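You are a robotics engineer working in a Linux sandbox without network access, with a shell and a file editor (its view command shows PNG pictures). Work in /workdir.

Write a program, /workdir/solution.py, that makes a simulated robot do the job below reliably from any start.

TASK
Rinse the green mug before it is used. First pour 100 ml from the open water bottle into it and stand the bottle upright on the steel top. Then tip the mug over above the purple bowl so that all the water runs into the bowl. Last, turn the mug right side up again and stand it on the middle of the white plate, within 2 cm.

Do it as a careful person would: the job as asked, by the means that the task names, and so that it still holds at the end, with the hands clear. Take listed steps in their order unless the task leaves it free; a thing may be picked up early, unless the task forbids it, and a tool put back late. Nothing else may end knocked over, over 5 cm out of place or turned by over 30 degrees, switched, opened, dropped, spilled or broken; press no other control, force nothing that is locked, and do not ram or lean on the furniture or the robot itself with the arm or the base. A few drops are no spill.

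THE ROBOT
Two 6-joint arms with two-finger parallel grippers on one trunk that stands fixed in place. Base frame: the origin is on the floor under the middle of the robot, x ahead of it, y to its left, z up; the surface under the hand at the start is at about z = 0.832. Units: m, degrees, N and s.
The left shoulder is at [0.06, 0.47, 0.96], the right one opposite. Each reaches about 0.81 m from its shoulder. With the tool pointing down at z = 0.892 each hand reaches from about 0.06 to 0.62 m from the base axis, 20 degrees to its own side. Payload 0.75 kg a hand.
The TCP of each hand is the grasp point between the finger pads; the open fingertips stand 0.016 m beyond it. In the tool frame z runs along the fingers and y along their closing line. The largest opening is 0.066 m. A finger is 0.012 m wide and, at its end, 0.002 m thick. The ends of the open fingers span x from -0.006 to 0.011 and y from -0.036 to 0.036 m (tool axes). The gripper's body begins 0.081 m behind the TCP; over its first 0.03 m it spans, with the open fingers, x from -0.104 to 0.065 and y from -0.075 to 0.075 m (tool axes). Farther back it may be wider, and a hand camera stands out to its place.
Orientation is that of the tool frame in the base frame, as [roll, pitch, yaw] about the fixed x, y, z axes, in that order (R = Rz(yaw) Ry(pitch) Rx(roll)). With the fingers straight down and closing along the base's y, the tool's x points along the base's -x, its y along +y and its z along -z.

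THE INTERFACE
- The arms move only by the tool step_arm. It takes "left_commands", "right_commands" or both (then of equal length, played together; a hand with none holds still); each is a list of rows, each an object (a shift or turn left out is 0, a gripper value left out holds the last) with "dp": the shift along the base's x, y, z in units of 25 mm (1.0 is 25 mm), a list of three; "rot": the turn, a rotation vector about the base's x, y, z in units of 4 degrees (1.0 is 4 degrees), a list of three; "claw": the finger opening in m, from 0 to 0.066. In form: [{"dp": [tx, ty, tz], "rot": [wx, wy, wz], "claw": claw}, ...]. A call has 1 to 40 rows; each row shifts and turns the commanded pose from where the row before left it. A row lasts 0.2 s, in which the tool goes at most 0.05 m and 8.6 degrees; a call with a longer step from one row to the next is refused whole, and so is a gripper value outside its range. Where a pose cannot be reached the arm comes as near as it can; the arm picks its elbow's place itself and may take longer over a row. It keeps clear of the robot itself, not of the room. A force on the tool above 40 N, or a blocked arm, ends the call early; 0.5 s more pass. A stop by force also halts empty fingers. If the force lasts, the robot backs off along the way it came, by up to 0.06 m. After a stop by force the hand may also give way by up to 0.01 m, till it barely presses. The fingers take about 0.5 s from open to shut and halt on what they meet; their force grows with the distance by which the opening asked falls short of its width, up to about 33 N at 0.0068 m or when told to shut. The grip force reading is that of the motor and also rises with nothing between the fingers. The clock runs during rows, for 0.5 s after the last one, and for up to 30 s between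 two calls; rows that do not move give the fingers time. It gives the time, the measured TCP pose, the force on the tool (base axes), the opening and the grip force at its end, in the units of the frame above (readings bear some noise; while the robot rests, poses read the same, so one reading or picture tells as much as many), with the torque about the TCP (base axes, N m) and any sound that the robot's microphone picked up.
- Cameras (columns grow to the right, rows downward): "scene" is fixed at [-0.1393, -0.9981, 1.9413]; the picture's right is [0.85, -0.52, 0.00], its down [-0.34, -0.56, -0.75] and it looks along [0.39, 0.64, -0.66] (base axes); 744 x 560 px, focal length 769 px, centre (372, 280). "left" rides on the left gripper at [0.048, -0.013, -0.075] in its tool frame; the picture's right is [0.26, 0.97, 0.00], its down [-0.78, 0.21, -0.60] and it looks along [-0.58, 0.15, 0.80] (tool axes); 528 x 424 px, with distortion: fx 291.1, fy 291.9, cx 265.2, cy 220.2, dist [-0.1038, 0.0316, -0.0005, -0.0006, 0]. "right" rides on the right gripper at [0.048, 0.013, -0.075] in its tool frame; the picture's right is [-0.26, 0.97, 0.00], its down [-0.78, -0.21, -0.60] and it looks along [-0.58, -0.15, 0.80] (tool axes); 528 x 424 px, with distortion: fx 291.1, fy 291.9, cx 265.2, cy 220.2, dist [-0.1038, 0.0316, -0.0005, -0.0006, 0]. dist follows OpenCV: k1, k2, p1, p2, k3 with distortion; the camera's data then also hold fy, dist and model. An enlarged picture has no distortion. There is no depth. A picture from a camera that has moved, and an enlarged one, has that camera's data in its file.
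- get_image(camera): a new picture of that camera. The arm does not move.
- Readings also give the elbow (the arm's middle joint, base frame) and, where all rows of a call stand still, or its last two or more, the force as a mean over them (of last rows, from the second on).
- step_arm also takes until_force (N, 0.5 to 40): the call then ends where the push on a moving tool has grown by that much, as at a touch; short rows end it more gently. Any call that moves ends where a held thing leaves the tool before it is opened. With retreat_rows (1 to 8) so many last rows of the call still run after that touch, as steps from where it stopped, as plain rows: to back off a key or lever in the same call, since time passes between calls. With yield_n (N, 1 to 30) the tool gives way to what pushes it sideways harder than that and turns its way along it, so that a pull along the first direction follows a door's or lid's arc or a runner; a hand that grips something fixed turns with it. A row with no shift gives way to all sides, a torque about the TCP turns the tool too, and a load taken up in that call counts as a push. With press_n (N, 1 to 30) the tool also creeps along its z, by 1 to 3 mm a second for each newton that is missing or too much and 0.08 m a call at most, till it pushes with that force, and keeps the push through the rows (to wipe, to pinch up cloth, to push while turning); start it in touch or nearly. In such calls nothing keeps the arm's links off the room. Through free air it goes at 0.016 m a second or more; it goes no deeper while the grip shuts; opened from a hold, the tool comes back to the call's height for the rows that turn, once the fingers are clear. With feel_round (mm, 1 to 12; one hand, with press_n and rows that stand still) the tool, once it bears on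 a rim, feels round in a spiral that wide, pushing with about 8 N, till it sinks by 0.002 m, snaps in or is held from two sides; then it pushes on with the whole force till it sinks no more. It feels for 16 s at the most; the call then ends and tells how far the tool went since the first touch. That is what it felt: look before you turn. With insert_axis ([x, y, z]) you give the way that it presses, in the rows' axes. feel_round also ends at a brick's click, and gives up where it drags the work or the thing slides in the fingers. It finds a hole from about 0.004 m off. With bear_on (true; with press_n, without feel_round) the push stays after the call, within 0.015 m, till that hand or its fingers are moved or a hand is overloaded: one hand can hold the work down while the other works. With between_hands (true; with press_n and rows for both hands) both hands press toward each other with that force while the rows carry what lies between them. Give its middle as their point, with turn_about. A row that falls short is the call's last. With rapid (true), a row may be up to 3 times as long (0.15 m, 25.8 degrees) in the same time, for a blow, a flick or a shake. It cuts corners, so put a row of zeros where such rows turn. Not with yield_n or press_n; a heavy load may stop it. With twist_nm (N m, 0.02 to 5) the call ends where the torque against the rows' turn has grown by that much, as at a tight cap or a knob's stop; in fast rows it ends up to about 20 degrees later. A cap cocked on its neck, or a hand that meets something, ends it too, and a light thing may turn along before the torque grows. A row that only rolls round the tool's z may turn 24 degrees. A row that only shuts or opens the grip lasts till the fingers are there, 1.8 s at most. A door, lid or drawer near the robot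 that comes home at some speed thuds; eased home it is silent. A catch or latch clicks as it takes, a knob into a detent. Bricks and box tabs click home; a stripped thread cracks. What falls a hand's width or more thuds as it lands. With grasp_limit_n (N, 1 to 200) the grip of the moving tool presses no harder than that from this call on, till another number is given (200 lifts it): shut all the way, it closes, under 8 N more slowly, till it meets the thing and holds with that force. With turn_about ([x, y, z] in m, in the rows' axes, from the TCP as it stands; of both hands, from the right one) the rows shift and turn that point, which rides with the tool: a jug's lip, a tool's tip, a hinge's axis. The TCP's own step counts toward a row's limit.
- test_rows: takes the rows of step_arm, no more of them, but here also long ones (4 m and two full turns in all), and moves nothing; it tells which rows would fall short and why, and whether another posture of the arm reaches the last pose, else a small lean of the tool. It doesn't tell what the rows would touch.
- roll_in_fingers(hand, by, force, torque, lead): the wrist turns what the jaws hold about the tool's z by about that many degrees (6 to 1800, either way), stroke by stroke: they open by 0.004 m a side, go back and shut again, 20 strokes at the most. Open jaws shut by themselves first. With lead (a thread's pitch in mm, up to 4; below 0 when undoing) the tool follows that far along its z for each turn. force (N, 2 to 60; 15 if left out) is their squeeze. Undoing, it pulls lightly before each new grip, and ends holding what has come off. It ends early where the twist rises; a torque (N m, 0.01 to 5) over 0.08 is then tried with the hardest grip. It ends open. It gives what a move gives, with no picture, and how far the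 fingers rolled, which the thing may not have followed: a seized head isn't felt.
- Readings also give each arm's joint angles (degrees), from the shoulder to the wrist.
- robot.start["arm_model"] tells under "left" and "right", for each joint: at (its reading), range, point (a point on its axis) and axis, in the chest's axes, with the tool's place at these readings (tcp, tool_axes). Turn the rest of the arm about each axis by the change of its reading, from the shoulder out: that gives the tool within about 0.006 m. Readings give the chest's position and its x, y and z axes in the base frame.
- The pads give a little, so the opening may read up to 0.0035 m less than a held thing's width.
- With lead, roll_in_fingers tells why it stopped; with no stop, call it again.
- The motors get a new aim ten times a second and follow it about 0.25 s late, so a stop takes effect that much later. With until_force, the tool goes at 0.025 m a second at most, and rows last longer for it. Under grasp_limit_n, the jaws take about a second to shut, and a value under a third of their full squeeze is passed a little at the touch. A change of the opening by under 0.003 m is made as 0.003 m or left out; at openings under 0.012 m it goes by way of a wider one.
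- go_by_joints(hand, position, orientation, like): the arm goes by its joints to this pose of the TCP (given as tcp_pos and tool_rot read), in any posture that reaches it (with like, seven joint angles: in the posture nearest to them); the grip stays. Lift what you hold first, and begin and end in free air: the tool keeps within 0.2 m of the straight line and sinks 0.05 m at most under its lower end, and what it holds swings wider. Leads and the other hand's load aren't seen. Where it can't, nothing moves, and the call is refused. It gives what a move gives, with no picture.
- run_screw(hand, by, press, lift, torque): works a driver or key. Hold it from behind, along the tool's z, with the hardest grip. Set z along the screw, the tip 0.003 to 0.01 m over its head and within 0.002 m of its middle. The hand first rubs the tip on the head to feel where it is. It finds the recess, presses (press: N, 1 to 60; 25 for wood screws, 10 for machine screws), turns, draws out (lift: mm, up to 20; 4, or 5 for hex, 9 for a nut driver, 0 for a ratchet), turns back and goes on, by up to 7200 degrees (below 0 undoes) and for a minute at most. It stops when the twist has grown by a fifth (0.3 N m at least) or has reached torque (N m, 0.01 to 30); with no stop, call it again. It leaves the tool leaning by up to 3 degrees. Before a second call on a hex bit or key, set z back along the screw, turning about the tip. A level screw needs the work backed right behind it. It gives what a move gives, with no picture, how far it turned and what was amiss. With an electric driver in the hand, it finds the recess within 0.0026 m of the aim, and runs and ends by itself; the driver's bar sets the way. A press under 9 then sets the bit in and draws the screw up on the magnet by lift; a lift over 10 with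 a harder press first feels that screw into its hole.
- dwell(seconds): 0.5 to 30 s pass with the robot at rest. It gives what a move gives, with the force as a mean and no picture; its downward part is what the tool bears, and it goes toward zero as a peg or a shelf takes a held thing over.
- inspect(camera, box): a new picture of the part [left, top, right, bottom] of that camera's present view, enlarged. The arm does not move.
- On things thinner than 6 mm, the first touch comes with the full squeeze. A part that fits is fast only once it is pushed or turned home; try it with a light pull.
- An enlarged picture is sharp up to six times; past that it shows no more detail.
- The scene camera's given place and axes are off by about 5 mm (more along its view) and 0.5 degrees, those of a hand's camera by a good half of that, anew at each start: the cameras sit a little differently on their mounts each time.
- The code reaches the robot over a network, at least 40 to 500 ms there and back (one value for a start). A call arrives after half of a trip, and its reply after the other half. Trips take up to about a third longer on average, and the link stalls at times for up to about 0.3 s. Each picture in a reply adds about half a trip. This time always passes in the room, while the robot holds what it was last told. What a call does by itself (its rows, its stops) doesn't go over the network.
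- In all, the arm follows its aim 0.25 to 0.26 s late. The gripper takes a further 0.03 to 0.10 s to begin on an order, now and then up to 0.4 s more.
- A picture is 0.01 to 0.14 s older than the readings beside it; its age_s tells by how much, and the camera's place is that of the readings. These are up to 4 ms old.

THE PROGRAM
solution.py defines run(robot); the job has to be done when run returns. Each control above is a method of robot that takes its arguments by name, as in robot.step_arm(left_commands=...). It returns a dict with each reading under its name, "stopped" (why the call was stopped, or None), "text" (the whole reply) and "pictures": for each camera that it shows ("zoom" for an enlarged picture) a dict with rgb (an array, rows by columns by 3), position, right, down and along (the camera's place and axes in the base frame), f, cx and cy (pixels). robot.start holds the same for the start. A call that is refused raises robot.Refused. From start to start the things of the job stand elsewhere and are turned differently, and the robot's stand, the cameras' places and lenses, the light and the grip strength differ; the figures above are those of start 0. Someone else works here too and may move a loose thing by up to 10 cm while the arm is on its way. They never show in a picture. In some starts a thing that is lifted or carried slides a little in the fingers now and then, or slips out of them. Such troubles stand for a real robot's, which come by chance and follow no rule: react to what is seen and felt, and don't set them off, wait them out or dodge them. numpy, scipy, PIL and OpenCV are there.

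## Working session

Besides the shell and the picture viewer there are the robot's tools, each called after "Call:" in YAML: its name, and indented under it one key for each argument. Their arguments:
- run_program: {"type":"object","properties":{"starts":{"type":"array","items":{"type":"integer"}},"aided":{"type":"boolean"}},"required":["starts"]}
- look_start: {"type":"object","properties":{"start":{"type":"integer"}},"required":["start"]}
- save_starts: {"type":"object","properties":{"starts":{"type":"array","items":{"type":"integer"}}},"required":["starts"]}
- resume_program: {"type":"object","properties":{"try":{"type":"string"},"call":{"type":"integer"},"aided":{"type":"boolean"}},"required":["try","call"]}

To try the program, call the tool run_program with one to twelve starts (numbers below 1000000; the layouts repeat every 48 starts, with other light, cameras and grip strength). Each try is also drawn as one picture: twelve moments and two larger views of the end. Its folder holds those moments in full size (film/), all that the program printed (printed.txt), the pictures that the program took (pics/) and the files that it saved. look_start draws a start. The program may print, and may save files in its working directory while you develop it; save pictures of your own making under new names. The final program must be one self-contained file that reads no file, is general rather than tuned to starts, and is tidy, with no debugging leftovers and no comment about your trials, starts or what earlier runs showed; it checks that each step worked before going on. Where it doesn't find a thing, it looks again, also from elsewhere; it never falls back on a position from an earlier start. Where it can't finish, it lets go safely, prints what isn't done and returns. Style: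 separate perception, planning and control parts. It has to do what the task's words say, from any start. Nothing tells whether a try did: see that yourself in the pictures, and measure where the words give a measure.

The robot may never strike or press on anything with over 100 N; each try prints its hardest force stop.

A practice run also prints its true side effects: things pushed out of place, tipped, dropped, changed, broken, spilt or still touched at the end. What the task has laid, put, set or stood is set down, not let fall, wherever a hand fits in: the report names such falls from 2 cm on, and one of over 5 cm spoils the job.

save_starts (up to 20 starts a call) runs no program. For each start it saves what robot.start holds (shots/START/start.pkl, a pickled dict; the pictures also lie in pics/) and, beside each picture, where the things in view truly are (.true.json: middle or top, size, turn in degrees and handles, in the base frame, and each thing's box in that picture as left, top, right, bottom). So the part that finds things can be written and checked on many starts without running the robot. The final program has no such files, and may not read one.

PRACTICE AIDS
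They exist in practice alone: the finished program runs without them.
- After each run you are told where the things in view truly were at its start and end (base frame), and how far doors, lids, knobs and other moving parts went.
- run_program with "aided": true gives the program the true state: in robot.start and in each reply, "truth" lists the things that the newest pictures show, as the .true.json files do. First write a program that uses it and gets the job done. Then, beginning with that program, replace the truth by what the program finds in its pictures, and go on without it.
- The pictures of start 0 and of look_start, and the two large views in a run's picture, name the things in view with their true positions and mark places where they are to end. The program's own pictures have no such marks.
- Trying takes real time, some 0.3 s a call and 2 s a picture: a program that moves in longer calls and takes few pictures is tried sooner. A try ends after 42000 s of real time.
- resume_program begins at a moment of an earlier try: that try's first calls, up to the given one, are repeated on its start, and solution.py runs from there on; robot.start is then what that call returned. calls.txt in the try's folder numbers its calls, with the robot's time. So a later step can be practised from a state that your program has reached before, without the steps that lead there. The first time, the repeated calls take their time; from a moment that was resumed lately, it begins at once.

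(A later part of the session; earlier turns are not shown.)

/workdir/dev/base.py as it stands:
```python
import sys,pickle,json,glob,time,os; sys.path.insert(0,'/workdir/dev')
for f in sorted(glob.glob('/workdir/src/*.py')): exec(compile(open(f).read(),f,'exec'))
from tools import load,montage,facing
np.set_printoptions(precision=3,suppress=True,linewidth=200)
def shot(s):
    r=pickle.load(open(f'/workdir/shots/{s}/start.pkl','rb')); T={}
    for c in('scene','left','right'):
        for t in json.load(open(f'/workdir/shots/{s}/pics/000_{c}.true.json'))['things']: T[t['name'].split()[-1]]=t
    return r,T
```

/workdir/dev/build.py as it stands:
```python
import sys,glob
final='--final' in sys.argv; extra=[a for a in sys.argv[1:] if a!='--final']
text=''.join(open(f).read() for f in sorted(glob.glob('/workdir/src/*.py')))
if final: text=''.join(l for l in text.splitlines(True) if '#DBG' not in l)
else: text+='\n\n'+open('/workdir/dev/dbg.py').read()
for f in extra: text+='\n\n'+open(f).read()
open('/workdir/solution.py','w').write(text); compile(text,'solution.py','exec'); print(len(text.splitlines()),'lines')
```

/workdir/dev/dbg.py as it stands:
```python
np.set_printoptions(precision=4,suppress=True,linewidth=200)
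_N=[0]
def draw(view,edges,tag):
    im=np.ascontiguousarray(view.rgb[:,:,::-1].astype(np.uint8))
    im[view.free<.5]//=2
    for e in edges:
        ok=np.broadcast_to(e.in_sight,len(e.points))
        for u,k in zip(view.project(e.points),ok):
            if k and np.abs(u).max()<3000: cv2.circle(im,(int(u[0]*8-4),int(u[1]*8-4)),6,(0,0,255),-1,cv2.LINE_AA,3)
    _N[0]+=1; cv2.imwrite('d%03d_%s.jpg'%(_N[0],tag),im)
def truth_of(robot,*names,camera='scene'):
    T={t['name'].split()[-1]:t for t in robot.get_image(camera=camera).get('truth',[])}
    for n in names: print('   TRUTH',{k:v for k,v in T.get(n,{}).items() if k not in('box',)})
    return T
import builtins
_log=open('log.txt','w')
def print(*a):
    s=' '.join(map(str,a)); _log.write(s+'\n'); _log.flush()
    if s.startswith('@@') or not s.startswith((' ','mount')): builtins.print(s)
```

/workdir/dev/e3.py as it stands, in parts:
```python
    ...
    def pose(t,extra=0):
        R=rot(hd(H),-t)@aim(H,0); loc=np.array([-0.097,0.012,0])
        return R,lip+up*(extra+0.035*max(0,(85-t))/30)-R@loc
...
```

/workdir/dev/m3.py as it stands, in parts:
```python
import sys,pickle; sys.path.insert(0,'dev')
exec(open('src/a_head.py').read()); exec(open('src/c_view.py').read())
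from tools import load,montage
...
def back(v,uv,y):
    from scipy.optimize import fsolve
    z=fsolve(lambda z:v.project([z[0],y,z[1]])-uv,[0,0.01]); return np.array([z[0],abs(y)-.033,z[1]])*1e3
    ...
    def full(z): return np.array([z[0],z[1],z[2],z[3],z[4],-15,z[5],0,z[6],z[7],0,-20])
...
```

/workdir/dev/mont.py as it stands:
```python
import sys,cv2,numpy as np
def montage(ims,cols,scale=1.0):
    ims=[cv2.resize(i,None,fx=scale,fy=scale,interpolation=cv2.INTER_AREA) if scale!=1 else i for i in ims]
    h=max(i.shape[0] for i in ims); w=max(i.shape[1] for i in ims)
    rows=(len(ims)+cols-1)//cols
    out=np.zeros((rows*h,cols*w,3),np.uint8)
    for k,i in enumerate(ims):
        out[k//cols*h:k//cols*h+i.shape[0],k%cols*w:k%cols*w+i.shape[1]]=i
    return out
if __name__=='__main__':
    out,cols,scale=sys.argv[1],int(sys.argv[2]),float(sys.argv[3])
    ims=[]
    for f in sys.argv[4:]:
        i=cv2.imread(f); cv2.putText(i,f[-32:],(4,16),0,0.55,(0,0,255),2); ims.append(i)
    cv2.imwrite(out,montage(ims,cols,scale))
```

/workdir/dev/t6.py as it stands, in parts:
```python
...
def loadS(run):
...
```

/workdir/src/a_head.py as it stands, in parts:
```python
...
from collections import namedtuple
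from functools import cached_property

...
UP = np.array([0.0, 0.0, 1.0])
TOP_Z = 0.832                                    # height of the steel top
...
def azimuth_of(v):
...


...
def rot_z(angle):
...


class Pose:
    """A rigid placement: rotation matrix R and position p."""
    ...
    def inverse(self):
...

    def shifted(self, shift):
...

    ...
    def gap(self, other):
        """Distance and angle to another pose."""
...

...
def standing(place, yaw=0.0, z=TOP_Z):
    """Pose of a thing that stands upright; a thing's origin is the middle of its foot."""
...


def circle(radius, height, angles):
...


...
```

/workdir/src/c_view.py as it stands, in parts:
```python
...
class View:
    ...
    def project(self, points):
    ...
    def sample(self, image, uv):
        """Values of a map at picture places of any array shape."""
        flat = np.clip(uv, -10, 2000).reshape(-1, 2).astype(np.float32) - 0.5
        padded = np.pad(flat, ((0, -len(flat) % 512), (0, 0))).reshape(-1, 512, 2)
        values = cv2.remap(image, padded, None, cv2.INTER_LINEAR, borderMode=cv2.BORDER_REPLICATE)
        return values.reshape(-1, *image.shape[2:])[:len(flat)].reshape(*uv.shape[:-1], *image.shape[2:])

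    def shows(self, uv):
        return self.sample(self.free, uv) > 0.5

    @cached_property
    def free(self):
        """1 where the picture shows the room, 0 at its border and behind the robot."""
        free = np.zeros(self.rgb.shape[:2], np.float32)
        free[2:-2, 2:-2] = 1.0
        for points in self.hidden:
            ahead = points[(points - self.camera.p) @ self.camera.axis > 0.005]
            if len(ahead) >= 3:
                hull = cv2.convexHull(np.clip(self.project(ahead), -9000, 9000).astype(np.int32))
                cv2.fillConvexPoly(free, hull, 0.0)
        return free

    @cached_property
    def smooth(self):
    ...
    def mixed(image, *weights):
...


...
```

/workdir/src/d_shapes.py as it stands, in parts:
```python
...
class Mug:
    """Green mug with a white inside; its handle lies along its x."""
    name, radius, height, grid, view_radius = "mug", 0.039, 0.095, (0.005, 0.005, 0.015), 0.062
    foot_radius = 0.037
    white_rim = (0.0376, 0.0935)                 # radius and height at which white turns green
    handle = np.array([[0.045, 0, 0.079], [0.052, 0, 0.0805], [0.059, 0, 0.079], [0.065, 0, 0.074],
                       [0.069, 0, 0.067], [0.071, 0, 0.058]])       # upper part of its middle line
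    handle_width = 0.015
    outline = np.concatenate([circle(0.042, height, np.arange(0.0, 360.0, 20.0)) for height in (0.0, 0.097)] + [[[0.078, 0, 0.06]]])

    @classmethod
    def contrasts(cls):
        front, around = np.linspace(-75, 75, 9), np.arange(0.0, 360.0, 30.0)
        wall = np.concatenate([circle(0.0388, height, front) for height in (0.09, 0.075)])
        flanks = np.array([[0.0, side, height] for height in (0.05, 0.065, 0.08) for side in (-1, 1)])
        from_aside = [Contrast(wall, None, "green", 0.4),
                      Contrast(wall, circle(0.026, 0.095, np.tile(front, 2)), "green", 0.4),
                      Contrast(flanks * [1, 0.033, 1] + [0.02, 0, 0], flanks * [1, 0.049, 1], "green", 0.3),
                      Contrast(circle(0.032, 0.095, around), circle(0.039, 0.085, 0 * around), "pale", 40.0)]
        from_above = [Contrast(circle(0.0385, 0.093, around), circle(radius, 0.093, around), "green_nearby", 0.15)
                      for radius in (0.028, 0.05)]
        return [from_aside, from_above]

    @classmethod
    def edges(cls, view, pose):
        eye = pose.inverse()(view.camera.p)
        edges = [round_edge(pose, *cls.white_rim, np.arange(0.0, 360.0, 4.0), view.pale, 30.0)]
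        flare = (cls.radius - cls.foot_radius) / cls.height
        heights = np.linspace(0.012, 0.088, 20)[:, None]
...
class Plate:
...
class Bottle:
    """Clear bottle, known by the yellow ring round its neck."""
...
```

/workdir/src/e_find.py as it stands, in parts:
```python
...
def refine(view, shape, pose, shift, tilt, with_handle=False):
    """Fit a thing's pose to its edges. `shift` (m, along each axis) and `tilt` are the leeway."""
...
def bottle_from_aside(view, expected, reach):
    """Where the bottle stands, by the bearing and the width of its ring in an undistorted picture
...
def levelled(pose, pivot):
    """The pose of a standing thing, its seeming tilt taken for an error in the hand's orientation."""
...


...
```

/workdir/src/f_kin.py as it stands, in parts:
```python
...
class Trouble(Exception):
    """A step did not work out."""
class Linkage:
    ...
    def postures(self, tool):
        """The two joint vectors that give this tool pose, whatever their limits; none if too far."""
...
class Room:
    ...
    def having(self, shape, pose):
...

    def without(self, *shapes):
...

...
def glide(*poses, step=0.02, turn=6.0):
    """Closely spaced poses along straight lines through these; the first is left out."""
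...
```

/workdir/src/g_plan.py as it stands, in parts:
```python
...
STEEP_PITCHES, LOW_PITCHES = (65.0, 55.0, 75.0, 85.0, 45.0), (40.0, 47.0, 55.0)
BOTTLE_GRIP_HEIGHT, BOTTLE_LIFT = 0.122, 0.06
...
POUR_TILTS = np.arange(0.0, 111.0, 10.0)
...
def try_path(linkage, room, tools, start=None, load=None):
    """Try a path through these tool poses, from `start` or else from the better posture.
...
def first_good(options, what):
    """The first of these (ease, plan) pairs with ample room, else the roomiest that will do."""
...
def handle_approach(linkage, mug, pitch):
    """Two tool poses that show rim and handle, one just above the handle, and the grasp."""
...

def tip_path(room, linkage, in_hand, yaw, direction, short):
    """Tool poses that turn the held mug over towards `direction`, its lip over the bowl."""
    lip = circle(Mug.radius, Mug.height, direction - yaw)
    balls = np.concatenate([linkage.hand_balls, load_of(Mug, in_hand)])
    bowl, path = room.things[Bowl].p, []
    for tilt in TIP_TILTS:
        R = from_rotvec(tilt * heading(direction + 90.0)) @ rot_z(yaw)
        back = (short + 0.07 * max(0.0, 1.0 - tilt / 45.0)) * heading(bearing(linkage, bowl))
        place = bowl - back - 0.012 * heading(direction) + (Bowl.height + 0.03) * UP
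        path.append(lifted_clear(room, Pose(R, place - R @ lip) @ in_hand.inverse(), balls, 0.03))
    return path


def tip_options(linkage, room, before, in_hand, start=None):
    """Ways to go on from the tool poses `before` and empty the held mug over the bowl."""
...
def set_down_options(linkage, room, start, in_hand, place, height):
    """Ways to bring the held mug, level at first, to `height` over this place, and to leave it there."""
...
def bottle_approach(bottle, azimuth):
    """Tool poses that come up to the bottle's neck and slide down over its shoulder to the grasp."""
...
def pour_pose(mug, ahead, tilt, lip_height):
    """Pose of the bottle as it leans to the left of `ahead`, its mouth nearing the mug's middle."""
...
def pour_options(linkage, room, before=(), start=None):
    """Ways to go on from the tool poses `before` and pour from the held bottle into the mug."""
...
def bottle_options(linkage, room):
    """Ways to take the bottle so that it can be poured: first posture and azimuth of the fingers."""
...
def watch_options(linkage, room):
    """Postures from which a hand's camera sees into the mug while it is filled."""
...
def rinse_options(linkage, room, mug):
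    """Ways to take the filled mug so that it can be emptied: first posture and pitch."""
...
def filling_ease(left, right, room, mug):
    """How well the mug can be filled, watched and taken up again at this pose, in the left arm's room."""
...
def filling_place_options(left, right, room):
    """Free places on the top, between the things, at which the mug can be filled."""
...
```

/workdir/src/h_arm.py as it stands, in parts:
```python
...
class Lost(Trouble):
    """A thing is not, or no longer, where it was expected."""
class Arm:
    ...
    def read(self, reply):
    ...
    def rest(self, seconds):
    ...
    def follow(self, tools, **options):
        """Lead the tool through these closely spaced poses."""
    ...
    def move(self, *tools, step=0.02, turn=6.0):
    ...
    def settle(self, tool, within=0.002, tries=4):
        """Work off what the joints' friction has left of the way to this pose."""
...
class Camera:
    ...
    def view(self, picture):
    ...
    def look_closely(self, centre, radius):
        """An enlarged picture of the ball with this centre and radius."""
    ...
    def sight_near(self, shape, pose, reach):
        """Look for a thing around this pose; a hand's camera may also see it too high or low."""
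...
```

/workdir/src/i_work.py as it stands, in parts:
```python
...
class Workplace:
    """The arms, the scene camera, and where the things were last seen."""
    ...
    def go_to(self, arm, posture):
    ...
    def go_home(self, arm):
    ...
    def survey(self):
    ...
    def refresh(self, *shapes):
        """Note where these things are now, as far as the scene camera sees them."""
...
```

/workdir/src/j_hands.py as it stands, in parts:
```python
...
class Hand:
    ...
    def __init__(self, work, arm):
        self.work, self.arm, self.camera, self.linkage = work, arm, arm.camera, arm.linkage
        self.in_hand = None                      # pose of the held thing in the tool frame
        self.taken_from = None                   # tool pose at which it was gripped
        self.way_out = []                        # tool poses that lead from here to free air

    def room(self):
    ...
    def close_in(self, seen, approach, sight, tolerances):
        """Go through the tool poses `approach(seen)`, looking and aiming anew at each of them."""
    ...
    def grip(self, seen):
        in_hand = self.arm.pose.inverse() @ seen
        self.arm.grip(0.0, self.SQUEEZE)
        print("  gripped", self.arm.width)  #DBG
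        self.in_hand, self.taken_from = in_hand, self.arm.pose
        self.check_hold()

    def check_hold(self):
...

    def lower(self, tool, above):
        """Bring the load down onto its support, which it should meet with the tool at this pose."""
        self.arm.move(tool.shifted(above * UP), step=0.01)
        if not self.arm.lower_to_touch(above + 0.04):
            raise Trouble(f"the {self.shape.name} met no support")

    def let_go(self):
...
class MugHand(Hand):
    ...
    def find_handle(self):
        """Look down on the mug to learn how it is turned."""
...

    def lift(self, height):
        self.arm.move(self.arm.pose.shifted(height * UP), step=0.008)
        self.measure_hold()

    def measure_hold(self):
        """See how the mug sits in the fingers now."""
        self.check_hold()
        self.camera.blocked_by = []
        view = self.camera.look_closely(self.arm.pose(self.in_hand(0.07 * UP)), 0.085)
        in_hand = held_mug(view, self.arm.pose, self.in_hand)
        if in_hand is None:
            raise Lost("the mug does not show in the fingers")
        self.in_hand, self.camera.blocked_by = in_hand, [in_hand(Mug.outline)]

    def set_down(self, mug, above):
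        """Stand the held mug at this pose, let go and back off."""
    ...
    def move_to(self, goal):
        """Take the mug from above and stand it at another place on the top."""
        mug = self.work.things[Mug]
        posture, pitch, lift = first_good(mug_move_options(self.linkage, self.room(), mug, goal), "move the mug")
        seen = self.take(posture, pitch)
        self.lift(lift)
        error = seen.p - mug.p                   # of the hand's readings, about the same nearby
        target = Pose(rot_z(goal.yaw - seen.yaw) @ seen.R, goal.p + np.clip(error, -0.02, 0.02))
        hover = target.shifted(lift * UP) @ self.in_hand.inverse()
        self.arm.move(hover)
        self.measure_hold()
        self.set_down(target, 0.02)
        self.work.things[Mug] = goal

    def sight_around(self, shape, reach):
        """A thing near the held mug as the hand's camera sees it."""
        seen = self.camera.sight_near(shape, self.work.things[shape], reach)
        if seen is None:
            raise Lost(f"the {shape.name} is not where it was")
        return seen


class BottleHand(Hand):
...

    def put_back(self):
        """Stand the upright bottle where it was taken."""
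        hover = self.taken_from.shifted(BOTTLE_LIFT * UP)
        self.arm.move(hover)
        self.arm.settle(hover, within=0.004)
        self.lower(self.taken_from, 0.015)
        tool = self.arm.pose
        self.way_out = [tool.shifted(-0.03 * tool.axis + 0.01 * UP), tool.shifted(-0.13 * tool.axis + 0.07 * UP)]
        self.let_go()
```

View /tmp/m.jpg

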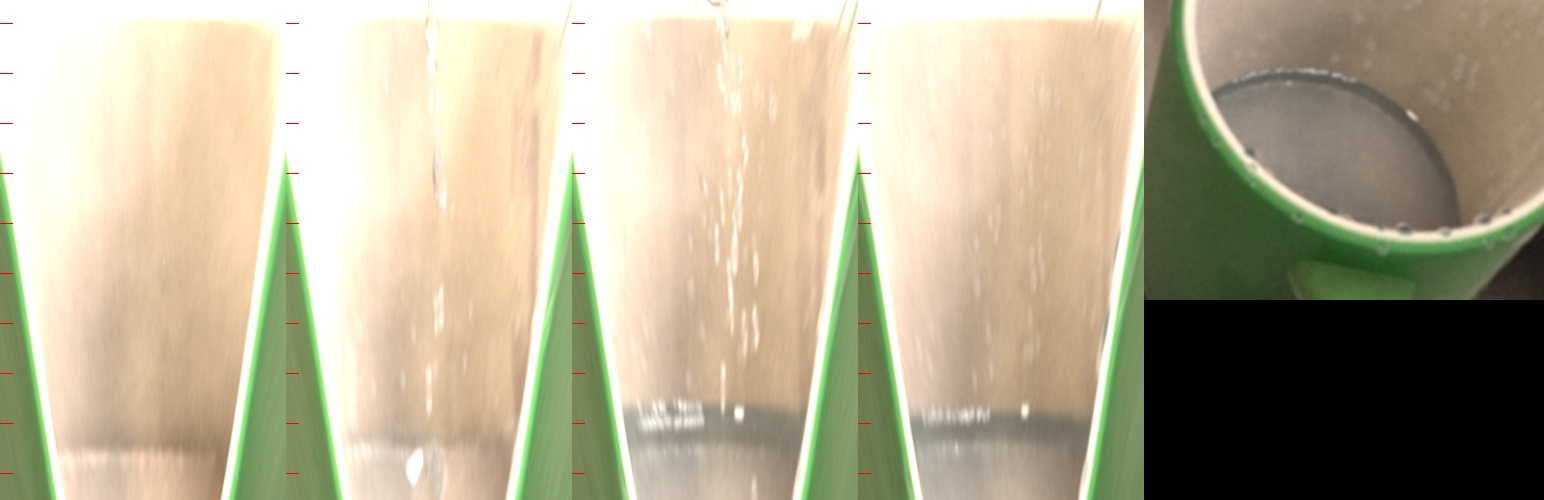

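```bash
cd /workdir && python3 - <<'E'
s=open('src/c_view.py').read()
s=s.replace('''    @cached_property
    def purple(self):''','''    @cached_property
    def blue(self):
        return self.mixed(self.log, -1.0, 0.0, 1.0)

    @cached_property
    def purple(self):''')
open('src/c_view.py','w').write(s)

s=open('src/d_shapes.py').read()
s=s.replace("    handle_width = 0.015\n","    handle_width = 0.015\n    inner_radii, floor_height = (0.034, 0.0355), 0.005         # inside, at the foot and at the rim\n")
s=s.replace('''    @classmethod
    def contrasts(cls):
        front, around''','''    @classmethod
    def inner_radius(cls, height):
        return np.interp(height, [0.0, cls.height], cls.inner_radii)

    @classmethod
    def millilitres(cls, level):
        return 1e6 * np.pi * cls.inner_radius(level / 2) ** 2 * max(level - cls.floor_height, 0.0)

    @classmethod
    def contrasts(cls):
        front, around''',1)
open('src/d_shapes.py','w').write(s)

s=open('src/e_find.py').read()
s+='''

class WaterGauge:
    """Finds the water's edge on the mug's far wall, where a blue tint ends that a first picture lacks."""
    HEIGHTS = np.arange(-0.002, 0.075, 0.00025)

    def __init__(self, view, mug):
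        far = azimuth_of(mug.inverse()(view.camera.p)) + np.linspace(140.0, 220.0, 60)
        self.wall = mug(np.stack([circle(Mug.inner_radius(height), height, far) for height in self.HEIGHTS]))
        self.first = self.tint(view)

    def tint(self, view):
        return view.sample(view.blue, view.project(self.wall))

    def millilitres(self, view):
        """What the mug holds, or None if no new edge shows."""
        profile = np.median(self.tint(view) - self.first, axis=1)
        means = np.convolve(profile, np.full(12, 1 / 12), "valid")          # over 3 mm
        below, above = means[:-20], means[20:]                              # 2 mm are left between
        best = int(np.argmax(below - above))
        step = below[best] - above[best]
        shares = np.clip((profile[best + 8:best + 24] - above[best]) / max(step, 1e-6), 0.0, 1.0)
        level = np.interp(best + 7.5 + shares.sum(), np.arange(len(profile)), self.HEIGHTS)
        self.step, self.level = step, level  #DBG
        return Mug.millilitres(level) if step > 0.06 and level > Mug.floor_height - 0.002 else None
'''
open('src/e_find.py','w').write(s)
E
cat > /tmp/t.py <<'E'
__name__='x'
exec(open('/workdir/dev/t6.py').read())
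mug,S=loadS('022_start7'); v=S[0][2]; mug=refine(v,Mug,mug,.003,1.).value; g=WaterGauge(v,mug)
for tag,t,v,b in S[1:]:
    ml=g.millilitres(v); t0=time.time(); f=refine(v,Mug,mug,.003,1.); print(tag,t,ml and round(ml,1),round(g.step,3),round(g.level*1e3,1),round(f.support,2),(f.value(.095*UP)-mug(.095*UP))*1e3,round(time.time()-t0,2))
E
python3 /tmp/t.py
```

```text
55 69.9 None 0.003 6.7 1.0 [ 0.067 -0.011 -0.312] 0.01
65 72.7 None 0.004 18.5 1.0 [ 0.033 -0.012 -0.18 ] 0.01
72 74.7 None 0.003 66.5 0.99 [ 0.08  -0.078 -0.376] 0.01
77 76.5 None 0.003 66.2 1.0 [ 0.006 -0.045 -0.192] 0.01
78.0 78.0 None 0.003 37.2 1.0 [-0.001 -0.043 -0.162] 0.01
79.0 79.1 None 0.003 37.3 1.0 [-0.071  0.019  0.009] 0.01
80.0 80.1 None 0.003 6.1 1.0 [ 0.006 -0.057 -0.19 ] 0.02
81.0 81.1 None 0.003 20.2 1.0 [ 0.041 -0.081 -0.289] 0.02
82.0 82.1 None 0.002 66.7 1.0 [-0.016 -0.034 -0.136] 0.01
83.0 83.1 None 0.002 66.6 1.0 [-0.031 -0.018 -0.09 ] 0.01
84.0 84.1 None 0.002 19.9 1.0 [ 0.014 -0.047 -0.257] 0.01
85.0 85.1 None 0.003 47.5 0.98 [ 0.039 -0.042 -0.325] 0.01
86.0 86.1 None 0.01 8.4 0.98 [ 0.049 -0.051 -0.333] 0.01
87.0 87.1 None 0.018 9.6 0.97 [ 0.125 -0.082 -0.546] 0.01
87 88.1 None 0.047 7.6 0.98 [-0.028 -0.005 -0.196] 0.01
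87 89.2 None 0.022 9.8 0.97 [-0.004 -0.036 -0.238] 0.01
87 90.2 14.1 0.064 8.9 1.0 [-0.139  0.094  0.076] 0.01
87 91.2 19.9 0.071 10.4 0.97 [ 0.037 -0.039 -0.329] 0.01
87 92.2 20.3 0.072 10.6 0.99 [ 0.022 -0.071 -0.284] 0.01
87 93.2 20.9 0.075 10.7 1.0 [ 0.064 -0.036 -0.368] 0.01
87 94.2 25.9 0.079 12.1 1.0 [-0.02   0.02  -0.123] 0.01
87 95.2 27.6 0.082 12.6 1.0 [ 0.104 -0.054 -0.408] 0.01
87 96.2 24.3 0.083 11.7 1.0 [ 0.175 -0.092 -0.63 ] 0.01
87 97.2 33.3 0.153 14.1 0.98 [ 0.116 -0.055 -0.48 ] 0.01
75 99.4 34.2 0.158 14.4 1.0 [ 0.07  -0.077 -0.283] 0.01
75 100.7 29.5 0.15 13.1 1.0 [ 0.062 -0.071 -0.234] 0.01
75 102.0 29.2 0.15 13.0 1.0 [ 0.074 -0.084 -0.272] 0.01
75 103.3 29.1 0.148 13.0 1.0 [ 0.042 -0.082 -0.215] 0.01
after 108.8 29.1 0.151 13.0 1.0 [-0.005 -0.044 -0.067] 0.01
```

```bash
cd /workdir && sed -i 's/if step > 0.06 and level/if step > 0.035 and level/' src/e_find.py && python3 - <<'E'
s=open('src/j_hands.py').read()
s=s.replace('''        self.taken_from = None                   # tool pose at which it was gripped
''','''        self.taken_from = None                   # the thing's pose when it was gripped
        self.trail = []                          # tool poses through which it was carried since
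''')
s=s.replace("self.in_hand, self.taken_from = in_hand, self.arm.pose\n","self.in_hand, self.taken_from, self.trail = in_hand, seen, []\n")
s=s.replace('''    def lower(self, tool, above):''','''    def carry(self, *tools, **pace):
        self.trail += tools
        self.arm.move(*tools, **pace)
        self.check_hold()

    def way_back(self):
        """The trail backwards, from where the tool is to above the place the load came from."""
        remoteness = [np.dot(self.arm.pose.gap(tool), [1.0, 0.002]) for tool in self.trail]
        return self.trail[int(np.argmin(remoteness))::-1] if self.trail else []

    def lower(self, tool, above):''')
i=s.index("    def lift(self, height):"); k=s.index("    def measure_hold")
s=s[:i]+'''    def lift(self, height):
        self.carry(self.arm.pose.shifted(height * UP), step=0.008)
        self.measure_hold()

'''+s[k:]
s=s.replace("        self.arm.move(hover)\n        self.measure_hold()\n        self.set_down(target, 0.02)","        self.carry(hover)\n        self.measure_hold()\n        self.set_down(target, 0.02)")
i=s.index("    def sight_around")
s=s[:i]+'''    def put_back(self):
        """Stand the mug where it was taken."""
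        way = self.way_back()
        if way:
            self.arm.move(*way)
        self.set_down(self.taken_from, 0.02)

    def sight_beyond(self, shape, expected):
        """A thing as the hand's camera sees it past the held mug."""
        self.measure_hold()
        seen = self.camera.sight_near(shape, expected, 0.13)
        if seen is None:
            raise Lost(f"the {shape.name} is not where it was")
        return seen

    def empty(self):
        """Take the mug, turn it over above the bowl until it has drained, and turn it back."""
        arm, things = self.arm, self.work.things
        seen = self.take(*first_good(rinse_options(self.linkage, self.room(), things[Mug]), "take the mug"))
        self.lift(0.04)
        self.work.refresh(Bowl)
        bowl = standing(things[Bowl].p, z=seen.p[2] + 0.015)
        for attempt in range(4):
            options = tip_options(self.linkage, self.room().having(Bowl, bowl), [arm.pose], self.in_hand, arm.joints)
            _, way, tipping = first_good(options, "tip the mug over the bowl")
            self.carry(*way[bool(attempt):], step=0.015)
            planned, bowl = bowl, levelled(self.sight_beyond(Bowl, bowl), arm.pose.p)
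            print("  bowl", planned.p, bowl.p)  #DBG
            if planned.gap(bowl)[0] < 0.012:
                break
        else:
            raise Lost("the bowl does not stay in its place")
        self.carry(*tipping[1:5], turn=5.0)
        self.carry(*tipping[5:], turn=2.5)
        arm.rest(3.0)
        self.measure_hold()
        tilt = (arm.pose @ self.in_hand).tilt
        print("@@ tipped", round(tilt), truth_of(self.arm.robot).get("mug"))  #DBG
        self.carry(*tipping[::-1])
        if tilt < 110.0:
            raise Trouble("the mug did not turn far enough")

    def stand_on_plate(self):
        """Stand the mug on the middle of the plate. Gives by how much it is off."""
        arm, things = self.arm, self.work.things
        if self.in_hand is None:
            self.take(*first_good(mug_take_options(self.linkage, self.room(), things[Mug]), "take the mug"))
            self.lift(0.06)
        self.work.refresh(Plate)
        plate, well = things[Plate], Plate.well_height * UP
        way, yaw = first_good(set_down_options(self.linkage, self.room(), arm.joints, self.in_hand, plate.p + well, 0.08),
                              "reach the plate")
        self.carry(*way)
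        for attempt in range(6):
            plate = self.sight_beyond(Plate, plate)
            goal = plate @ Pose(rot_z(yaw), well)
            off = goal.inverse()((arm.pose @ self.in_hand).p)
            print("  over plate", off * 1e3)  #DBG
            if np.hypot(*off[:2]) < 0.004 and off[2] < 0.045:
                break
            hover = goal @ Pose(p=(0.03 if np.hypot(*off[:2]) < 0.035 else 0.07) * UP) @ self.in_hand.inverse()
            self.carry(hover, step=0.012)
            arm.settle(hover)
        self.set_down(goal, 0.015)
        things[Mug] = standing(things[Plate].p, yaw, TOP_Z + Plate.well_height)
        mug = self.camera.sight_near(Mug, goal, 0.05)
        plate = mug and self.camera.sight_near(Plate, plate, 0.05)
        if plate is None:
            raise Lost("the mug does not show on the plate")
        return float(np.hypot(*plate.inverse()(mug.p)[:2]))


class BottleHand(Hand):
    shape, HELD_WIDTHS, SQUEEZE = Bottle, (0.045, 0.0645), 9.0

    def sight(self, expected, stage):
        view = self.camera.look_closely(expected(Bottle.ring), 0.04 if stage else 0.085)
        return bottle_from_aside(view, expected, 0.03 if stage else 0.07)

    def take(self):
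        """Centre the open fingers over the neck, slide them down the shoulder, grip and lift."""
        posture, azimuth = first_good(bottle_options(self.linkage, self.room()), "take the bottle")
        self.work.go_to(self.arm, posture)
        seen = self.close_in(self.work.things[Bottle], lambda pose: bottle_approach(pose, azimuth), self.sight, (0.06, 0.012, 0.0025))
        tools = bottle_approach(seen, azimuth)
        self.way_out = tools[-2::-1]
        self.arm.move(tools[-1], step=0.008)
        self.arm.settle(tools[-1], within=0.003, tries=2)
        self.grip(standing(seen.p, azimuth, seen.p[2]))
        self.carry(self.arm.pose.shifted(BOTTLE_LIFT * UP), step=0.008)

    def put_back(self):
        """Right the bottle, stand it where it was taken and check that it stands."""
        way = self.way_back()
        if way:
            self.arm.move(*way)
            self.arm.settle(way[-1], within=0.004)
        self.lower(self.taken_from @ self.in_hand.inverse(), 0.015)
        bottle, tool = self.arm.pose @ self.in_hand, self.arm.pose
        self.way_out = [tool.shifted(-0.03 * tool.axis + 0.01 * UP), bottle_approach(bottle, bottle.yaw)[0]]
        self.let_go()
        if self.sight(standing(bottle.p, z=bottle.p[2]), 0) is None:
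            raise Lost("the bottle does not show upright")
'''
open('src/j_hands.py','w').write(s)

s=open('src/g_plan.py').read()
s=s.replace('''def tip_path(''','''def mug_take_options(linkage, room, mug):
    """Ways to take the mug: first posture and pitch."""
    for pitch in LOW_PITCHES + STEEP_PITCHES:
        trial = try_path(linkage, room.without(Mug), handle_approach(linkage, mug, pitch))
        yield trial.ease, trial.postures and (trial.postures[0], pitch)


def tip_path(''',1)
open('src/g_plan.py','w').write(s)
E
cat > src/k_pour.py <<'E'


# ======================================================================================
# Control: pouring
# ======================================================================================

class Pouring:
    """The right hand tilts the bottle while the left hand's camera watches its mouth and the water."""
    TARGET, ENOUGH = 100.0, 96.0                 # ml
    DRY_TILT = 45.0                              # nothing runs out up to here

    def __init__(self, work, hand, millilitres):
        self.work, self.hand, self.arm, self.camera = work, hand, hand.arm, work.left.camera
        self.millilitres = millilitres
        self.aim = work.things[Mug]              # the mug's place as the right arm reads it
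        self.mug = self.camera.sight_near(Mug, self.aim, 0.06)
        if self.mug is None:
            raise Lost("the mug is not where it was")
        self.plan = first_good(pour_options(hand.linkage, hand.room(), [self.arm.pose], self.arm.joints), "pour")[1]
        self.tilt, self.gauge = 0.0, None

    def run(self):
        self.lead_up()
        tilt, rate = self.pour()
        for _ in range(8):
            if self.millilitres >= self.ENOUGH:
                return
            tilt, rate = self.top_up(tilt, rate)
        raise Trouble("the water does not run")

    def tool_at(self, tilt):
        lip_height = np.interp(tilt, POUR_TILTS, self.plan.lip_heights)
        return pour_pose(self.aim, self.plan.ahead, tilt, lip_height) @ self.hand.in_hand.inverse()

    def look(self):
        """A picture of the mug and the bottle's mouth, if the mug still stands where it did."""
        view = self.camera.look_closely(self.mug(0.105 * UP), 0.068)
        fit = refine(view, Mug, self.mug, 0.003, 0.3)
        if fit.support < 0.45 or fit.value.gap(self.mug)[0] > 0.004:
            raise Lost("the mug was moved")
        return view

    def expected_bottle(self):
        """The bottle's pose as the left camera should see it."""
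        return self.mug @ standing(-self.aim.p, z=-self.aim.p[2]).shifted(0.0) @ self.arm.pose @ self.hand.in_hand

    def aim_by(self, bottle):
        """Correct the aim by where the left camera sees the bottle. Gives the size of the correction."""
        miss = self.mug.R.T @ (bottle(Bottle.ring) - self.expected_bottle()(Bottle.ring))
        print("  aim", round(self.tilt, 1), miss * 1e3)  #DBG
        self.aim = self.aim.shifted(-miss)
        return np.linalg.norm(miss)

    def lead_up(self):
        """Bring the bottle, tilted but not running, to where its mouth is seen over the mug."""
        self.hand.carry(self.tool_at(0.0), step=0.015)
        self.look()
        self.hand.carry(*map(self.tool_at, (10.0, 20.0, 30.0, 40.0, self.DRY_TILT)), step=0.015, turn=4.0)
        self.tilt = self.DRY_TILT
        for _ in range(4):
            self.arm.settle(self.tool_at(self.tilt), within=0.004)
            bottle = self.camera.sight_near(Bottle, self.expected_bottle(), 0.06)
            if bottle is None:
                raise Lost("the bottle's mouth does not show")
            if self.aim_by(bottle) < 0.005:
                break
        self.hand.trail += map(self.tool_at, POUR_TILTS[POUR_TILTS > self.DRY_TILT])
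        self.gauge = WaterGauge(self.look(), self.mug)

    def tilt_to(self, tilt):
        self.tilt = tilt
        self.arm.move(self.tool_at(tilt), step=0.02, turn=8.0)
        self.hand.check_hold()

    def pour(self):
        """Tilt on as long as the flow is too thin, and stop it just short of the target.

        Gives the last tilt and the flow at that tilt."""
        readings, tilt, rate = [], self.DRY_TILT + 4.0, 0.0
        try:
            while tilt < POUR_TILTS[-1]:
                before = self.arm.time
                self.tilt_to(tilt)
                view = self.look()
                fit = refine(view, Bottle, self.expected_bottle(), 0.004, 3.0)
                if fit.support > 0.6:
                    self.aim_by(fit.value)
                held = self.gauge.millilitres(view)
                print("  pour", self.arm.time, round(tilt, 1), held and round(held, 1), round(self.gauge.step, 3), round(fit.support, 2), round(rate, 1))  #DBG
                if held is None and not readings:
                    tilt += np.interp(tilt, [70.0, 82.0], [2.5, 1.3])
                    continue
                if held is None:
                    break
                readings = (readings or [(before - 1.0, self.millilitres)]) + [(self.arm.time, held)]
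                rate, held = trend(readings)
                cycle = self.arm.time - before
                if held + rate * 1.1 * cycle >= self.TARGET:
                    break
                if rate < np.clip((self.TARGET - held) / 5.0, 3.0, 8.0):
                    tilt += np.interp(tilt, [70.0, 85.0], [1.4, 0.6])
        finally:
            self.tilt_to(max(self.tilt - 14.0, self.DRY_TILT))
        self.measure()
        return tilt, max(rate, 2.0)

    def top_up(self, tilt, rate):
        """Let the water run for as long as the missing amount takes."""
        before, resting = self.millilitres, self.tool_at(self.tilt)
        seconds = min((self.TARGET - before) / rate, 5.0)
        running = self.tool_at(min(tilt, POUR_TILTS[-1]))
        self.arm.follow(glide(self.arm.pose, running, turn=4.0) + [running] * int(seconds / 0.2) + glide(running, resting, turn=8.0))
        self.measure()
        flow = (self.millilitres - before) / seconds
        return (tilt + 1.0, rate) if flow < 0.6 * rate else (tilt, flow)

    def measure(self):
        """Read the gauge once the water is calm."""
        self.arm.rest(2.5)
        self.millilitres = self.gauge.millilitres(self.look()) or self.millilitres
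        print("@@ measured", round(self.millilitres, 1), round(self.gauge.step, 3), round(self.gauge.level * 1e3, 2))  #DBG


def trend(readings, span=3.5):
    """Slope and last value of a line through the newest of these (time, value) readings."""
    times, values = np.array(readings).T
    newest = np.arange(len(times)) >= min(np.searchsorted(times, times[-1] - span), len(times) - 3)
    slope, last = np.polyfit(times[newest] - times[-1], values[newest], 1)
    return max(float(slope), 0.0), float(last)
E
sed -i 's/self.mug @ standing(-self.aim.p, z=-self.aim.p\[2\]).shifted(0.0) @/self.mug @ Pose(p=-self.aim.p) @/; s/self.mug = self.camera.sight_near(Mug, self.aim, 0.06)/self.mug = self.camera.sight_near(Mug, standing(self.aim.p), 0.06)/' src/k_pour.py
cat > src/l_job.py <<'E'


# ======================================================================================
# Control: the job
# ======================================================================================

class Job:
    ATTEMPTS = 5

    def __init__(self, robot):
        self.work = Workplace(robot)
        self.mug, self.bottle = MugHand(self.work, self.work.left), BottleHand(self.work, self.work.right)
        self.millilitres = 0.0
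        self.steps = [("pour 100 ml into the mug", self.fill), ("stand the bottle on the top", self.stand_bottle),
                      ("empty the mug into the bowl", self.mug.empty), ("stand the mug on the plate", self.serve)]

    def run(self):
        """Do the steps in their order; after trouble, put things down, look anew and try again."""
        failures, looked = 0, False
        while self.steps and failures < self.ATTEMPTS:
            try:
                if not looked:
                    self.work.survey()
                    self.mug.find_handle()
                    looked = True
                self.steps[0][1]()
                self.steps.pop(0)
                failures = 0
            except (Trouble, self.work.left.robot.Refused) as trouble:
                print(f"Trouble while trying to {self.steps[0][0]}: {trouble}")
                failures, looked = failures + 1, False
                self.withdraw()
        self.withdraw()
        print("Not done: " + "; ".join(name for name, _ in self.steps) if self.steps else "The job is done.")

    def withdraw(self):
        """Put down what the hands hold and take them clear of the things."""
        for hand in (self.bottle, self.mug):
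            for action in (hand.put_back if hand.in_hand else None, hand.let_go, partial(self.work.go_home, hand.arm)):
                try:
                    if action:
                        action()
                except (Trouble, hand.arm.robot.Refused) as trouble:
                    print(f"Trouble while withdrawing the {hand.arm.side} hand: {trouble}")

    def fill(self):
        work, left = self.work, self.work.left
        linkages = left.linkage, work.right.linkage
        if filling_ease(*linkages, work.room(left), work.things[Mug]) < 0.6:
            self.mug.move_to(first_good(filling_place_options(*linkages, work.room(left)), "a place for filling the mug"))
        work.go_to(left, first_good(watch_options(left.linkage, work.room(left)), "watch the mug"))
        work.refresh(Mug, Plate, Bowl)
        self.bottle.take()
        pouring = Pouring(work, self.bottle, self.millilitres)
        try:
            pouring.run()
        finally:
            self.millilitres = pouring.millilitres

    def stand_bottle(self):
        if self.bottle.in_hand:
            self.bottle.put_back()
        self.work.go_home(self.work.right)

    def serve(self):
        off = self.mug.stand_on_plate()
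        print("@@ off", round(off * 1e3, 1))  #DBG
        if off > 0.012:
            raise Trouble(f"the mug stands {off * 1000:.0f} mm off the plate's middle")


def run(robot):
    Job(robot).run()
E
sed -i 's/^from functools import cached_property/from functools import cached_property, partial/' src/a_head.py; python3 dev/build.py
```

```text
1750 lines
```

Call:
run_program:
  starts: [7]
  aided: true

```text
start 7: the program ran to its end; ended at 412 s after 406 calls; force stops 0; side effects: purple bowl was pushed out of place; picture: runs/023_start7/film.png
truly, at the start (base frame, m): sparkling water bottle middle [0.439, -0.342, 0.938], turned 85.0 degrees; mug middle [0.449, 0.295, 0.879], turned -90.0 degrees; steel draining top top [0.54, -0.01, 0.832], turned -90.0 degrees; purple mixing bowl middle [0.723, 0.259, 0.879], turned 9.0 degrees; dinner plate middle [0.468, -0.03, 0.844], turned -90.0 degrees; lid middle [0.48, -0.25, 0.838], turned -90.0 degrees
truly, at the end (base frame, m): sparkling water bottle middle [0.434, -0.343, 0.938], turned 103.0 degrees; mug middle [0.325, 0.144, 0.879], turned 163.0 degrees; steel draining top top [0.54, -0.01, 0.832], turned -90.0 degrees; purple mixing bowl middle [0.583, 0.283, 0.879], turned 9.0 degrees; dinner plate middle [0.468, -0.03, 0.844], turned -90.0 degrees; lid middle [0.48, -0.25, 0.838], turned -90.0 degrees
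truly, parts that move: tap spout turns from 0 (shut) to -50 (open) degrees: 0 at the start, 0 to 0 on the way, 0 at the end
@@ measured 95.3 0.153 30.86
@@ measured 99.8 0.157 32.08
Trouble while trying to empty the mug into the bowl: the bowl is not where it was
Trouble while trying to empty the mug into the bowl: the bowl is not where it was
Trouble while trying to empty the mug into the bowl: the bowl is not where it was
Trouble while trying to empty the mug into the bowl: the bowl is not where it was
Trouble while trying to empty the mug into the bowl: found no way to tip the mug over the bowl
Not done: empty the mug into the bowl; stand the mug on the plate
```

```bash
cd /workdir && grep -E "  pour |measured" runs/023_start7/log.txt | awk '{printf "%s,%s,%s,%s | ",$2,$3,$4,$7}'; echo; grep -nE "bowl|held|gripped|Trouble|plan tip" runs/023_start7/log.txt | cut -c1-175 | head -60; ls runs/023_start7/d*bowl.jpg | head -30
```

```text
72.1,49.0,None,0.0 | 73.2,51.5,None,0.0 | 74.2,54.0,None,0.0 | 75.2,56.5,None,0.0 | 76.3,59.0,None,0.0 | 77.3,61.5,None,0.0 | 78.4,64.0,None,0.0 | 79.4,66.5,None,0.0 | 80.5,69.0,None,0.0 | 81.5,71.5,None,0.0 | 82.5,73.8,None,0.0 | 83.6,76.0,None,0.0 | 84.6,77.9,None,0.0 | 85.6,79.6,None,0.0 | 86.7,81.1,None,0.0 | 87.7,82.5,None,0.0 | 88.8,83.8,None,0.0 | 89.9,85.1,None,0.0 | 91.1,86.4,None,0.0 | 92.1,87.7,None,0.0 | 93.1,89.0,20.4,0.0 | 94.2,89.0,32.7,10.2 | 95.2,89.0,39.7,10.5 | 96.2,89.0,46.7,9.2 | 97.2,89.0,49.1,8.4 | 98.3,89.6,57.9,5.6 | 99.3,90.2,66.3,5.5 | 100.4,90.8,75.3,6.5 | 101.4,90.8,83.1,8.2 | 102.4,90.8,90.0,8.1 | 103.5,90.8,100.5,7.7 | measured,95.3,0.153, | measured,99.8,0.157, | 
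6:  sight scene bowl 0.91 [0.706 0.276 0.832] fit [0.7052 0.2666 0.8322] 0.8 0.75 [0.2 0.8 0.5 0.4 0.2 6. ]
28:  gripped 0.0083
29:  held [0.7, 0.71, 0.68, 0.7, 0.54, 0.59, 0.57] [-1.2752 -3.543  -0.9963] [-0.0025  0.0024 -0.0022]
30:  held [0.7, 0.71, 0.7, 0.64, 0.55, 0.52, 0.19] [-0.1942 -1.3062 -0.4045] [-0.0026  0.0008 -0.    ]
36:  sight scene bowl 0.91 [0.7032 0.2726 0.832 ] fit [0.7052 0.2666 0.8322] 0.9 0.75 [0.2 0.8 0.5 0.4 0.2 6. ]
50:  gripped 0.0576
144:  gripped 0.009
145:  held [0.94, 0.94, 0.94, 0.94, 0.94, 0.94, 0.37] [-1.9621 -0.1189  1.0766] [0.0021 0.0017 0.003 ]
146:  sight scene bowl 0.91 [0.7032 0.2726 0.832 ] fit [0.7052 0.2666 0.8322] 0.9 0.75 [0.2 0.8 0.5 0.4 0.2 6. ]
147:    plan tip the mug over the bowl 1.09
148:  held [0.96, 0.96, 0.98, 0.99, 0.99, 0.99, 0.38] [-0.1669  0.3687  0.08  ] [ 0.0009 -0.0004  0.    ]
149:  sight left bowl 0.48 [0.7272 0.2326 0.8054] fit [0.7246 0.2394 0.8113] 4.1 1.0 [ 3.9 10.9 11.5  2.6  2.3  6. ]
150:  bowl [0.7052 0.2666 0.8414] [0.711  0.2486 0.7993]
151:    plan tip the mug over the bowl 1.07
152:  held [1.0, 1.0, 0.98, 1.0, 1.0, 0.99, 0.37] [-0.2058  0.1151  0.0182] [0.0003 0.0007 0.0001]
153:  sight left bowl 0.52 [0.773  0.1746 0.7633] fit [0.7484 0.2058 0.783 ] 10.9 1.0 [ 3.3 11.7  9.9  2.   2.4  6. ]
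154:  bowl [0.711  0.2486 0.7993] [0.7069 0.2135 0.7542]
155:    plan tip the mug over the bowl 0.57
156:  held [0.99, 0.98, 1.0, 1.0, 1.0, 1.0, 0.36] [ 0.4499 -0.5993  0.4938] [-0.0007 -0.0014 -0.001 ]
157:  sight left bowl 0.41 [0.7529 0.3395 0.7332] fit [0.7689 0.335  0.748 ] 2.2 0.25 [12.1  8.9 13.9  3.8  3.9  6. ]
158:  sight left bowl 0.33 [0.7609 0.0995 0.7182] fit [0.8019 0.1059 0.7384] 2.9 0.07 [ 8.5 15.5 11.3  3.8  3.8  6. ]
159:Trouble while trying to empty the mug into the bowl: the bowl is not where it was
165:  sight scene bowl 0.89 [0.682 0.284 0.832] fit [0.6743 0.2786 0.8322] 0.7 0.76 [0.2 0.8 0.5 0.4 0.3 6. ]
189:  gripped 0.0094
190:  held [0.94, 0.94, 0.94, 0.94, 0.67, 0.94, 0.34] [-0.61    0.2297  0.2655] [0.0037 0.0002 0.0042]
191:  sight scene bowl 0.89 [0.6803 0.2846 0.832 ] fit [0.6743 0.2786 0.8322] 0.7 0.76 [0.2 0.8 0.5 0.4 0.3 6. ]
192:    plan tip the mug over the bowl 1.08
193:  held [0.96, 0.95, 0.96, 1.0, 1.0, 1.0, 0.34] [-0.5821  0.13    0.2039] [ 0.0005  0.0002 -0.0007]
194:  sight left bowl 0.48 [0.7043 0.2446 0.8051] fit [0.6948 0.2513 0.8112] 3.9 1.0 [ 4.4 11.6 11.5  2.6  2.3  6. ]
195:  bowl [0.6743 0.2786 0.8411] [0.6794 0.2555 0.8004]
196:    plan tip the mug over the bowl 1.07
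197:  held [0.95, 0.97, 0.95, 0.99, 0.99, 0.99, 0.35] [0.2188 0.0188 0.2307] [ 0.0001 -0.0002 -0.0003]
198:  sight left bowl 0.52 [0.7254 0.1975 0.7644] fit [0.7138 0.2257 0.7864] 9.7 1.0 [ 3.5 11.  10.1  2.1  2.4  6. ]
199:  bowl [0.6794 0.2555 0.8004] [0.6785 0.2356 0.76  ]
200:    plan tip the mug over the bowl 0.78
201:  held [0.95, 0.95, 0.95, 0.99, 0.99, 1.0, 0.31] [ 0.7058 -0.6791 -0.0085] [-0.0011 -0.0011 -0.0002]
202:  sight left bowl 0.53 [0.7325 0.1216 0.724 ] fit [0.7495 0.1218 0.7361] 3.5 0.1 [ 7.  15.8 11.7  3.7  3.6  6. ]
203:  sight left bowl 0.35 [0.7245 0.3456 0.724 ] fit [0.7461 0.3357 0.7423] 2.5 0.32 [12.6  7.3 14.1  3.8  3.8  6. ]
204:Trouble while trying to empty the mug into the bowl: the bowl is not where it was
210:  sight scene bowl 0.91 [0.642 0.292 0.832] fit [0.6442 0.2878 0.8322] 0.9 0.76 [0.2 0.8 0.5 0.4 0.3 6. ]
231:  gripped 0.0094
232:  held [0.93, 0.93, 0.93, 0.93, 0.69, 0.93, 0.34] [1.3573 0.1084 0.3682] [ 0.0001 -0.001   0.0017]
233:  sight scene bowl 0.91 [0.6422 0.2938 0.832 ] fit [0.6443 0.2878 0.8322] 0.9 0.76 [0.2 0.8 0.5 0.4 0.3 6. ]
234:    plan tip the mug over the bowl 1.08
235:  held [0.96, 0.96, 0.96, 0.99, 0.96, 0.99, 0.34] [-0.4833  0.0332  0.2106] [ 0.001  -0.0001 -0.0008]
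236:  sight left bowl 0.48 [0.6743 0.2458 0.8055] fit [0.6673 0.2587 0.8118] 5.1 1.0 [ 3.9 11.6 11.7  2.8  2.3  6. ]
237:  bowl [0.6443 0.2878 0.8415] [0.6472 0.2636 0.7981]
238:    plan tip the mug over the bowl 0.9
239:  held [0.98, 0.98, 0.99, 1.0, 1.0, 0.98, 0.81] [-0.1184 -0.5794  0.5276] [-0.0018 -0.0001 -0.0003]
240:  sight left bowl 0.48 [0.7092 0.1976 0.7621] fit [0.6884 0.232  0.7902] 13.5 1.0 [ 3.4 11.8 10.   2.5  2.5  6. ]
241:  bowl [0.6472 0.2636 0.7981] [0.6379 0.2385 0.7565]
242:    plan tip the mug over the bowl 0.62
243:  held [0.99, 0.99, 0.99, 1.0, 1.0, 1.0, 0.47] [-0.4216 -0.0595  0.5165] [-0.0006  0.0004 -0.0004]
244:  sight left bowl 0.41 [0.6839 0.3645 0.7355] fit [0.7022 0.3606 0.7518] 2.0 0.29 [12.3  9.  13.8  3.8  3.9  6. ]
245:  sight left bowl 0.26 [0.6679 0.1405 0.7205] fit [0.6682 0.1405 0.7207] 0.0 0.02 [20.  16.9 12.2  3.8  4.   6. ]
246:Trouble while trying to empty the mug into the bowl: the bowl is not where it was
252:  sight scene bowl 0.91 [0.618 0.3   0.832] fit [0.6124 0.2983 0.8322] 1.0 0.74 [0.3 0.8 0.5 0.4 0.3 6. ]
276:  gripped 0.009
277:  held [0.96, 0.96, 0.96, 0.96, 0.5, 0.96, 0.34] [-0.968  -0.1827  1.0751] [ 0.0011 -0.0006  0.002 ]
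278:  sight scene bowl 0.9 [0.6184 0.3043 0.832 ] fit [0.6124 0.2983 0.8322] 1.0 0.74 [0.3 0.8 0.5 0.4 0.3 6. ]
runs/023_start7/d004_bowl.jpg
runs/023_start7/d017_bowl.jpg
runs/023_start7/d029_bowl.jpg
runs/023_start7/d031_bowl.jpg
runs/023_start7/d033_bowl.jpg
runs/023_start7/d035_bowl.jpg
runs/023_start7/d036_bowl.jpg
runs/023_start7/d040_bowl.jpg
runs/023_start7/d051_bowl.jpg
runs/023_start7/d053_bowl.jpg
runs/023_start7/d055_bowl.jpg
runs/023_start7/d057_bowl.jpg
runs/023_start7/d058_bowl.jpg
runs/023_start7/d062_bowl.jpg
runs/023_start7/d072_bowl.jpg
runs/023_start7/d074_bowl.jpg
runs/023_start7/d076_bowl.jpg
runs/023_start7/d078_bowl.jpg
runs/023_start7/d079_bowl.jpg
runs/023_start7/d083_bowl.jpg
runs/023_start7/d094_bowl.jpg
runs/023_start7/d096_bowl.jpg
runs/023_start7/d098_bowl.jpg
runs/023_start7/d100_bowl.jpg
runs/023_start7/d102_bowl.jpg
runs/023_start7/d106_bowl.jpg
runs/023_start7/d116_bowl.jpg
runs/023_start7/d118_bowl.jpg
runs/023_start7/d120_bowl.jpg
```

```bash
cd /workdir && R=runs/023_start7; python3 dev/mont.py /tmp/m.jpg 3 0.8 $R/d029_bowl.jpg $R/d030_held.jpg $R/d031_bowl.jpg $R/d033_bowl.jpg $R/d035_bowl.jpg $R/d015_held.jpg 2>&1 | tail -1; ls $R/d01*; grep -n "" $R/calls.txt | sed -n '160,215p' | cut -d: -f2 | tr '\n' ';'
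```

```text
runs/023_start7/d010_handle.jpg
runs/023_start7/d011_handle.jpg
runs/023_start7/d012_handle.jpg
runs/023_start7/d013_held.jpg
runs/023_start7/d014_held.jpg
runs/023_start7/d015_mug.jpg
runs/023_start7/d016_plate.jpg
runs/023_start7/d017_bowl.jpg
runs/023_start7/d018_mug.jpg
runs/023_start7/d019_bottle.jpg
160 149.5 s inspect;161 150.4 s step_arm;162 150.5 s inspect;163 152.2 s step_arm;164 154.1 s step_arm;165 154.2 s inspect;166 154.5 s get_image;167 154.7 s inspect;168 161.7 s step_arm;169 161.8 s inspect;170 162.1 s get_image;171 162.3 s inspect;172 163.8 s step_arm;173 163.9 s inspect;174 164.2 s get_image;175 164.4 s inspect;176 166.1 s step_arm;177 166.2 s inspect;178 166.5 s get_image;179 166.7 s inspect;180 166.9 s inspect;181 168.2 s step_arm;182 175.0 s step_arm;183 176.3 s step_arm;184 178.9 s step_arm;185 180.0 s step_arm;186 182.1 s step_arm;187 184.7 s step_arm;188 185.9 s step_arm;189 190.1 s go_by_joints;190 190.2 s get_image;191 190.6 s inspect;192 190.8 s get_image;193 191.1 s inspect;194 191.3 s get_image;195 191.6 s inspect;196 191.8 s get_image;197 192.0 s inspect;198 192.2 s get_image;199 195.2 s go_by_joints;200 195.3 s get_image;201 195.6 s inspect;202 195.8 s inspect;203 199.6 s go_by_joints;204 199.7 s get_image;205 200.0 s inspect;206 200.2 s inspect;207 201.7 s step_arm;208 201.8 s get_image;209 202.0 s inspect;210 202.2 s inspect;211 203.6 s step_arm;212 203.7 s inspect;213 205.2 s step_arm;214 205.3 s inspect;215 206.3 s step_arm;
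```

```bash
cd /workdir && R=runs/023_start7; python3 dev/mont.py /tmp/m.jpg 3 0.8 $R/d030_held.jpg $R/d031_bowl.jpg $R/d033_bowl.jpg $R/d035_bowl.jpg $R/d013_held.jpg $R/d012_handle.jpg
```

```text
(no output)
```

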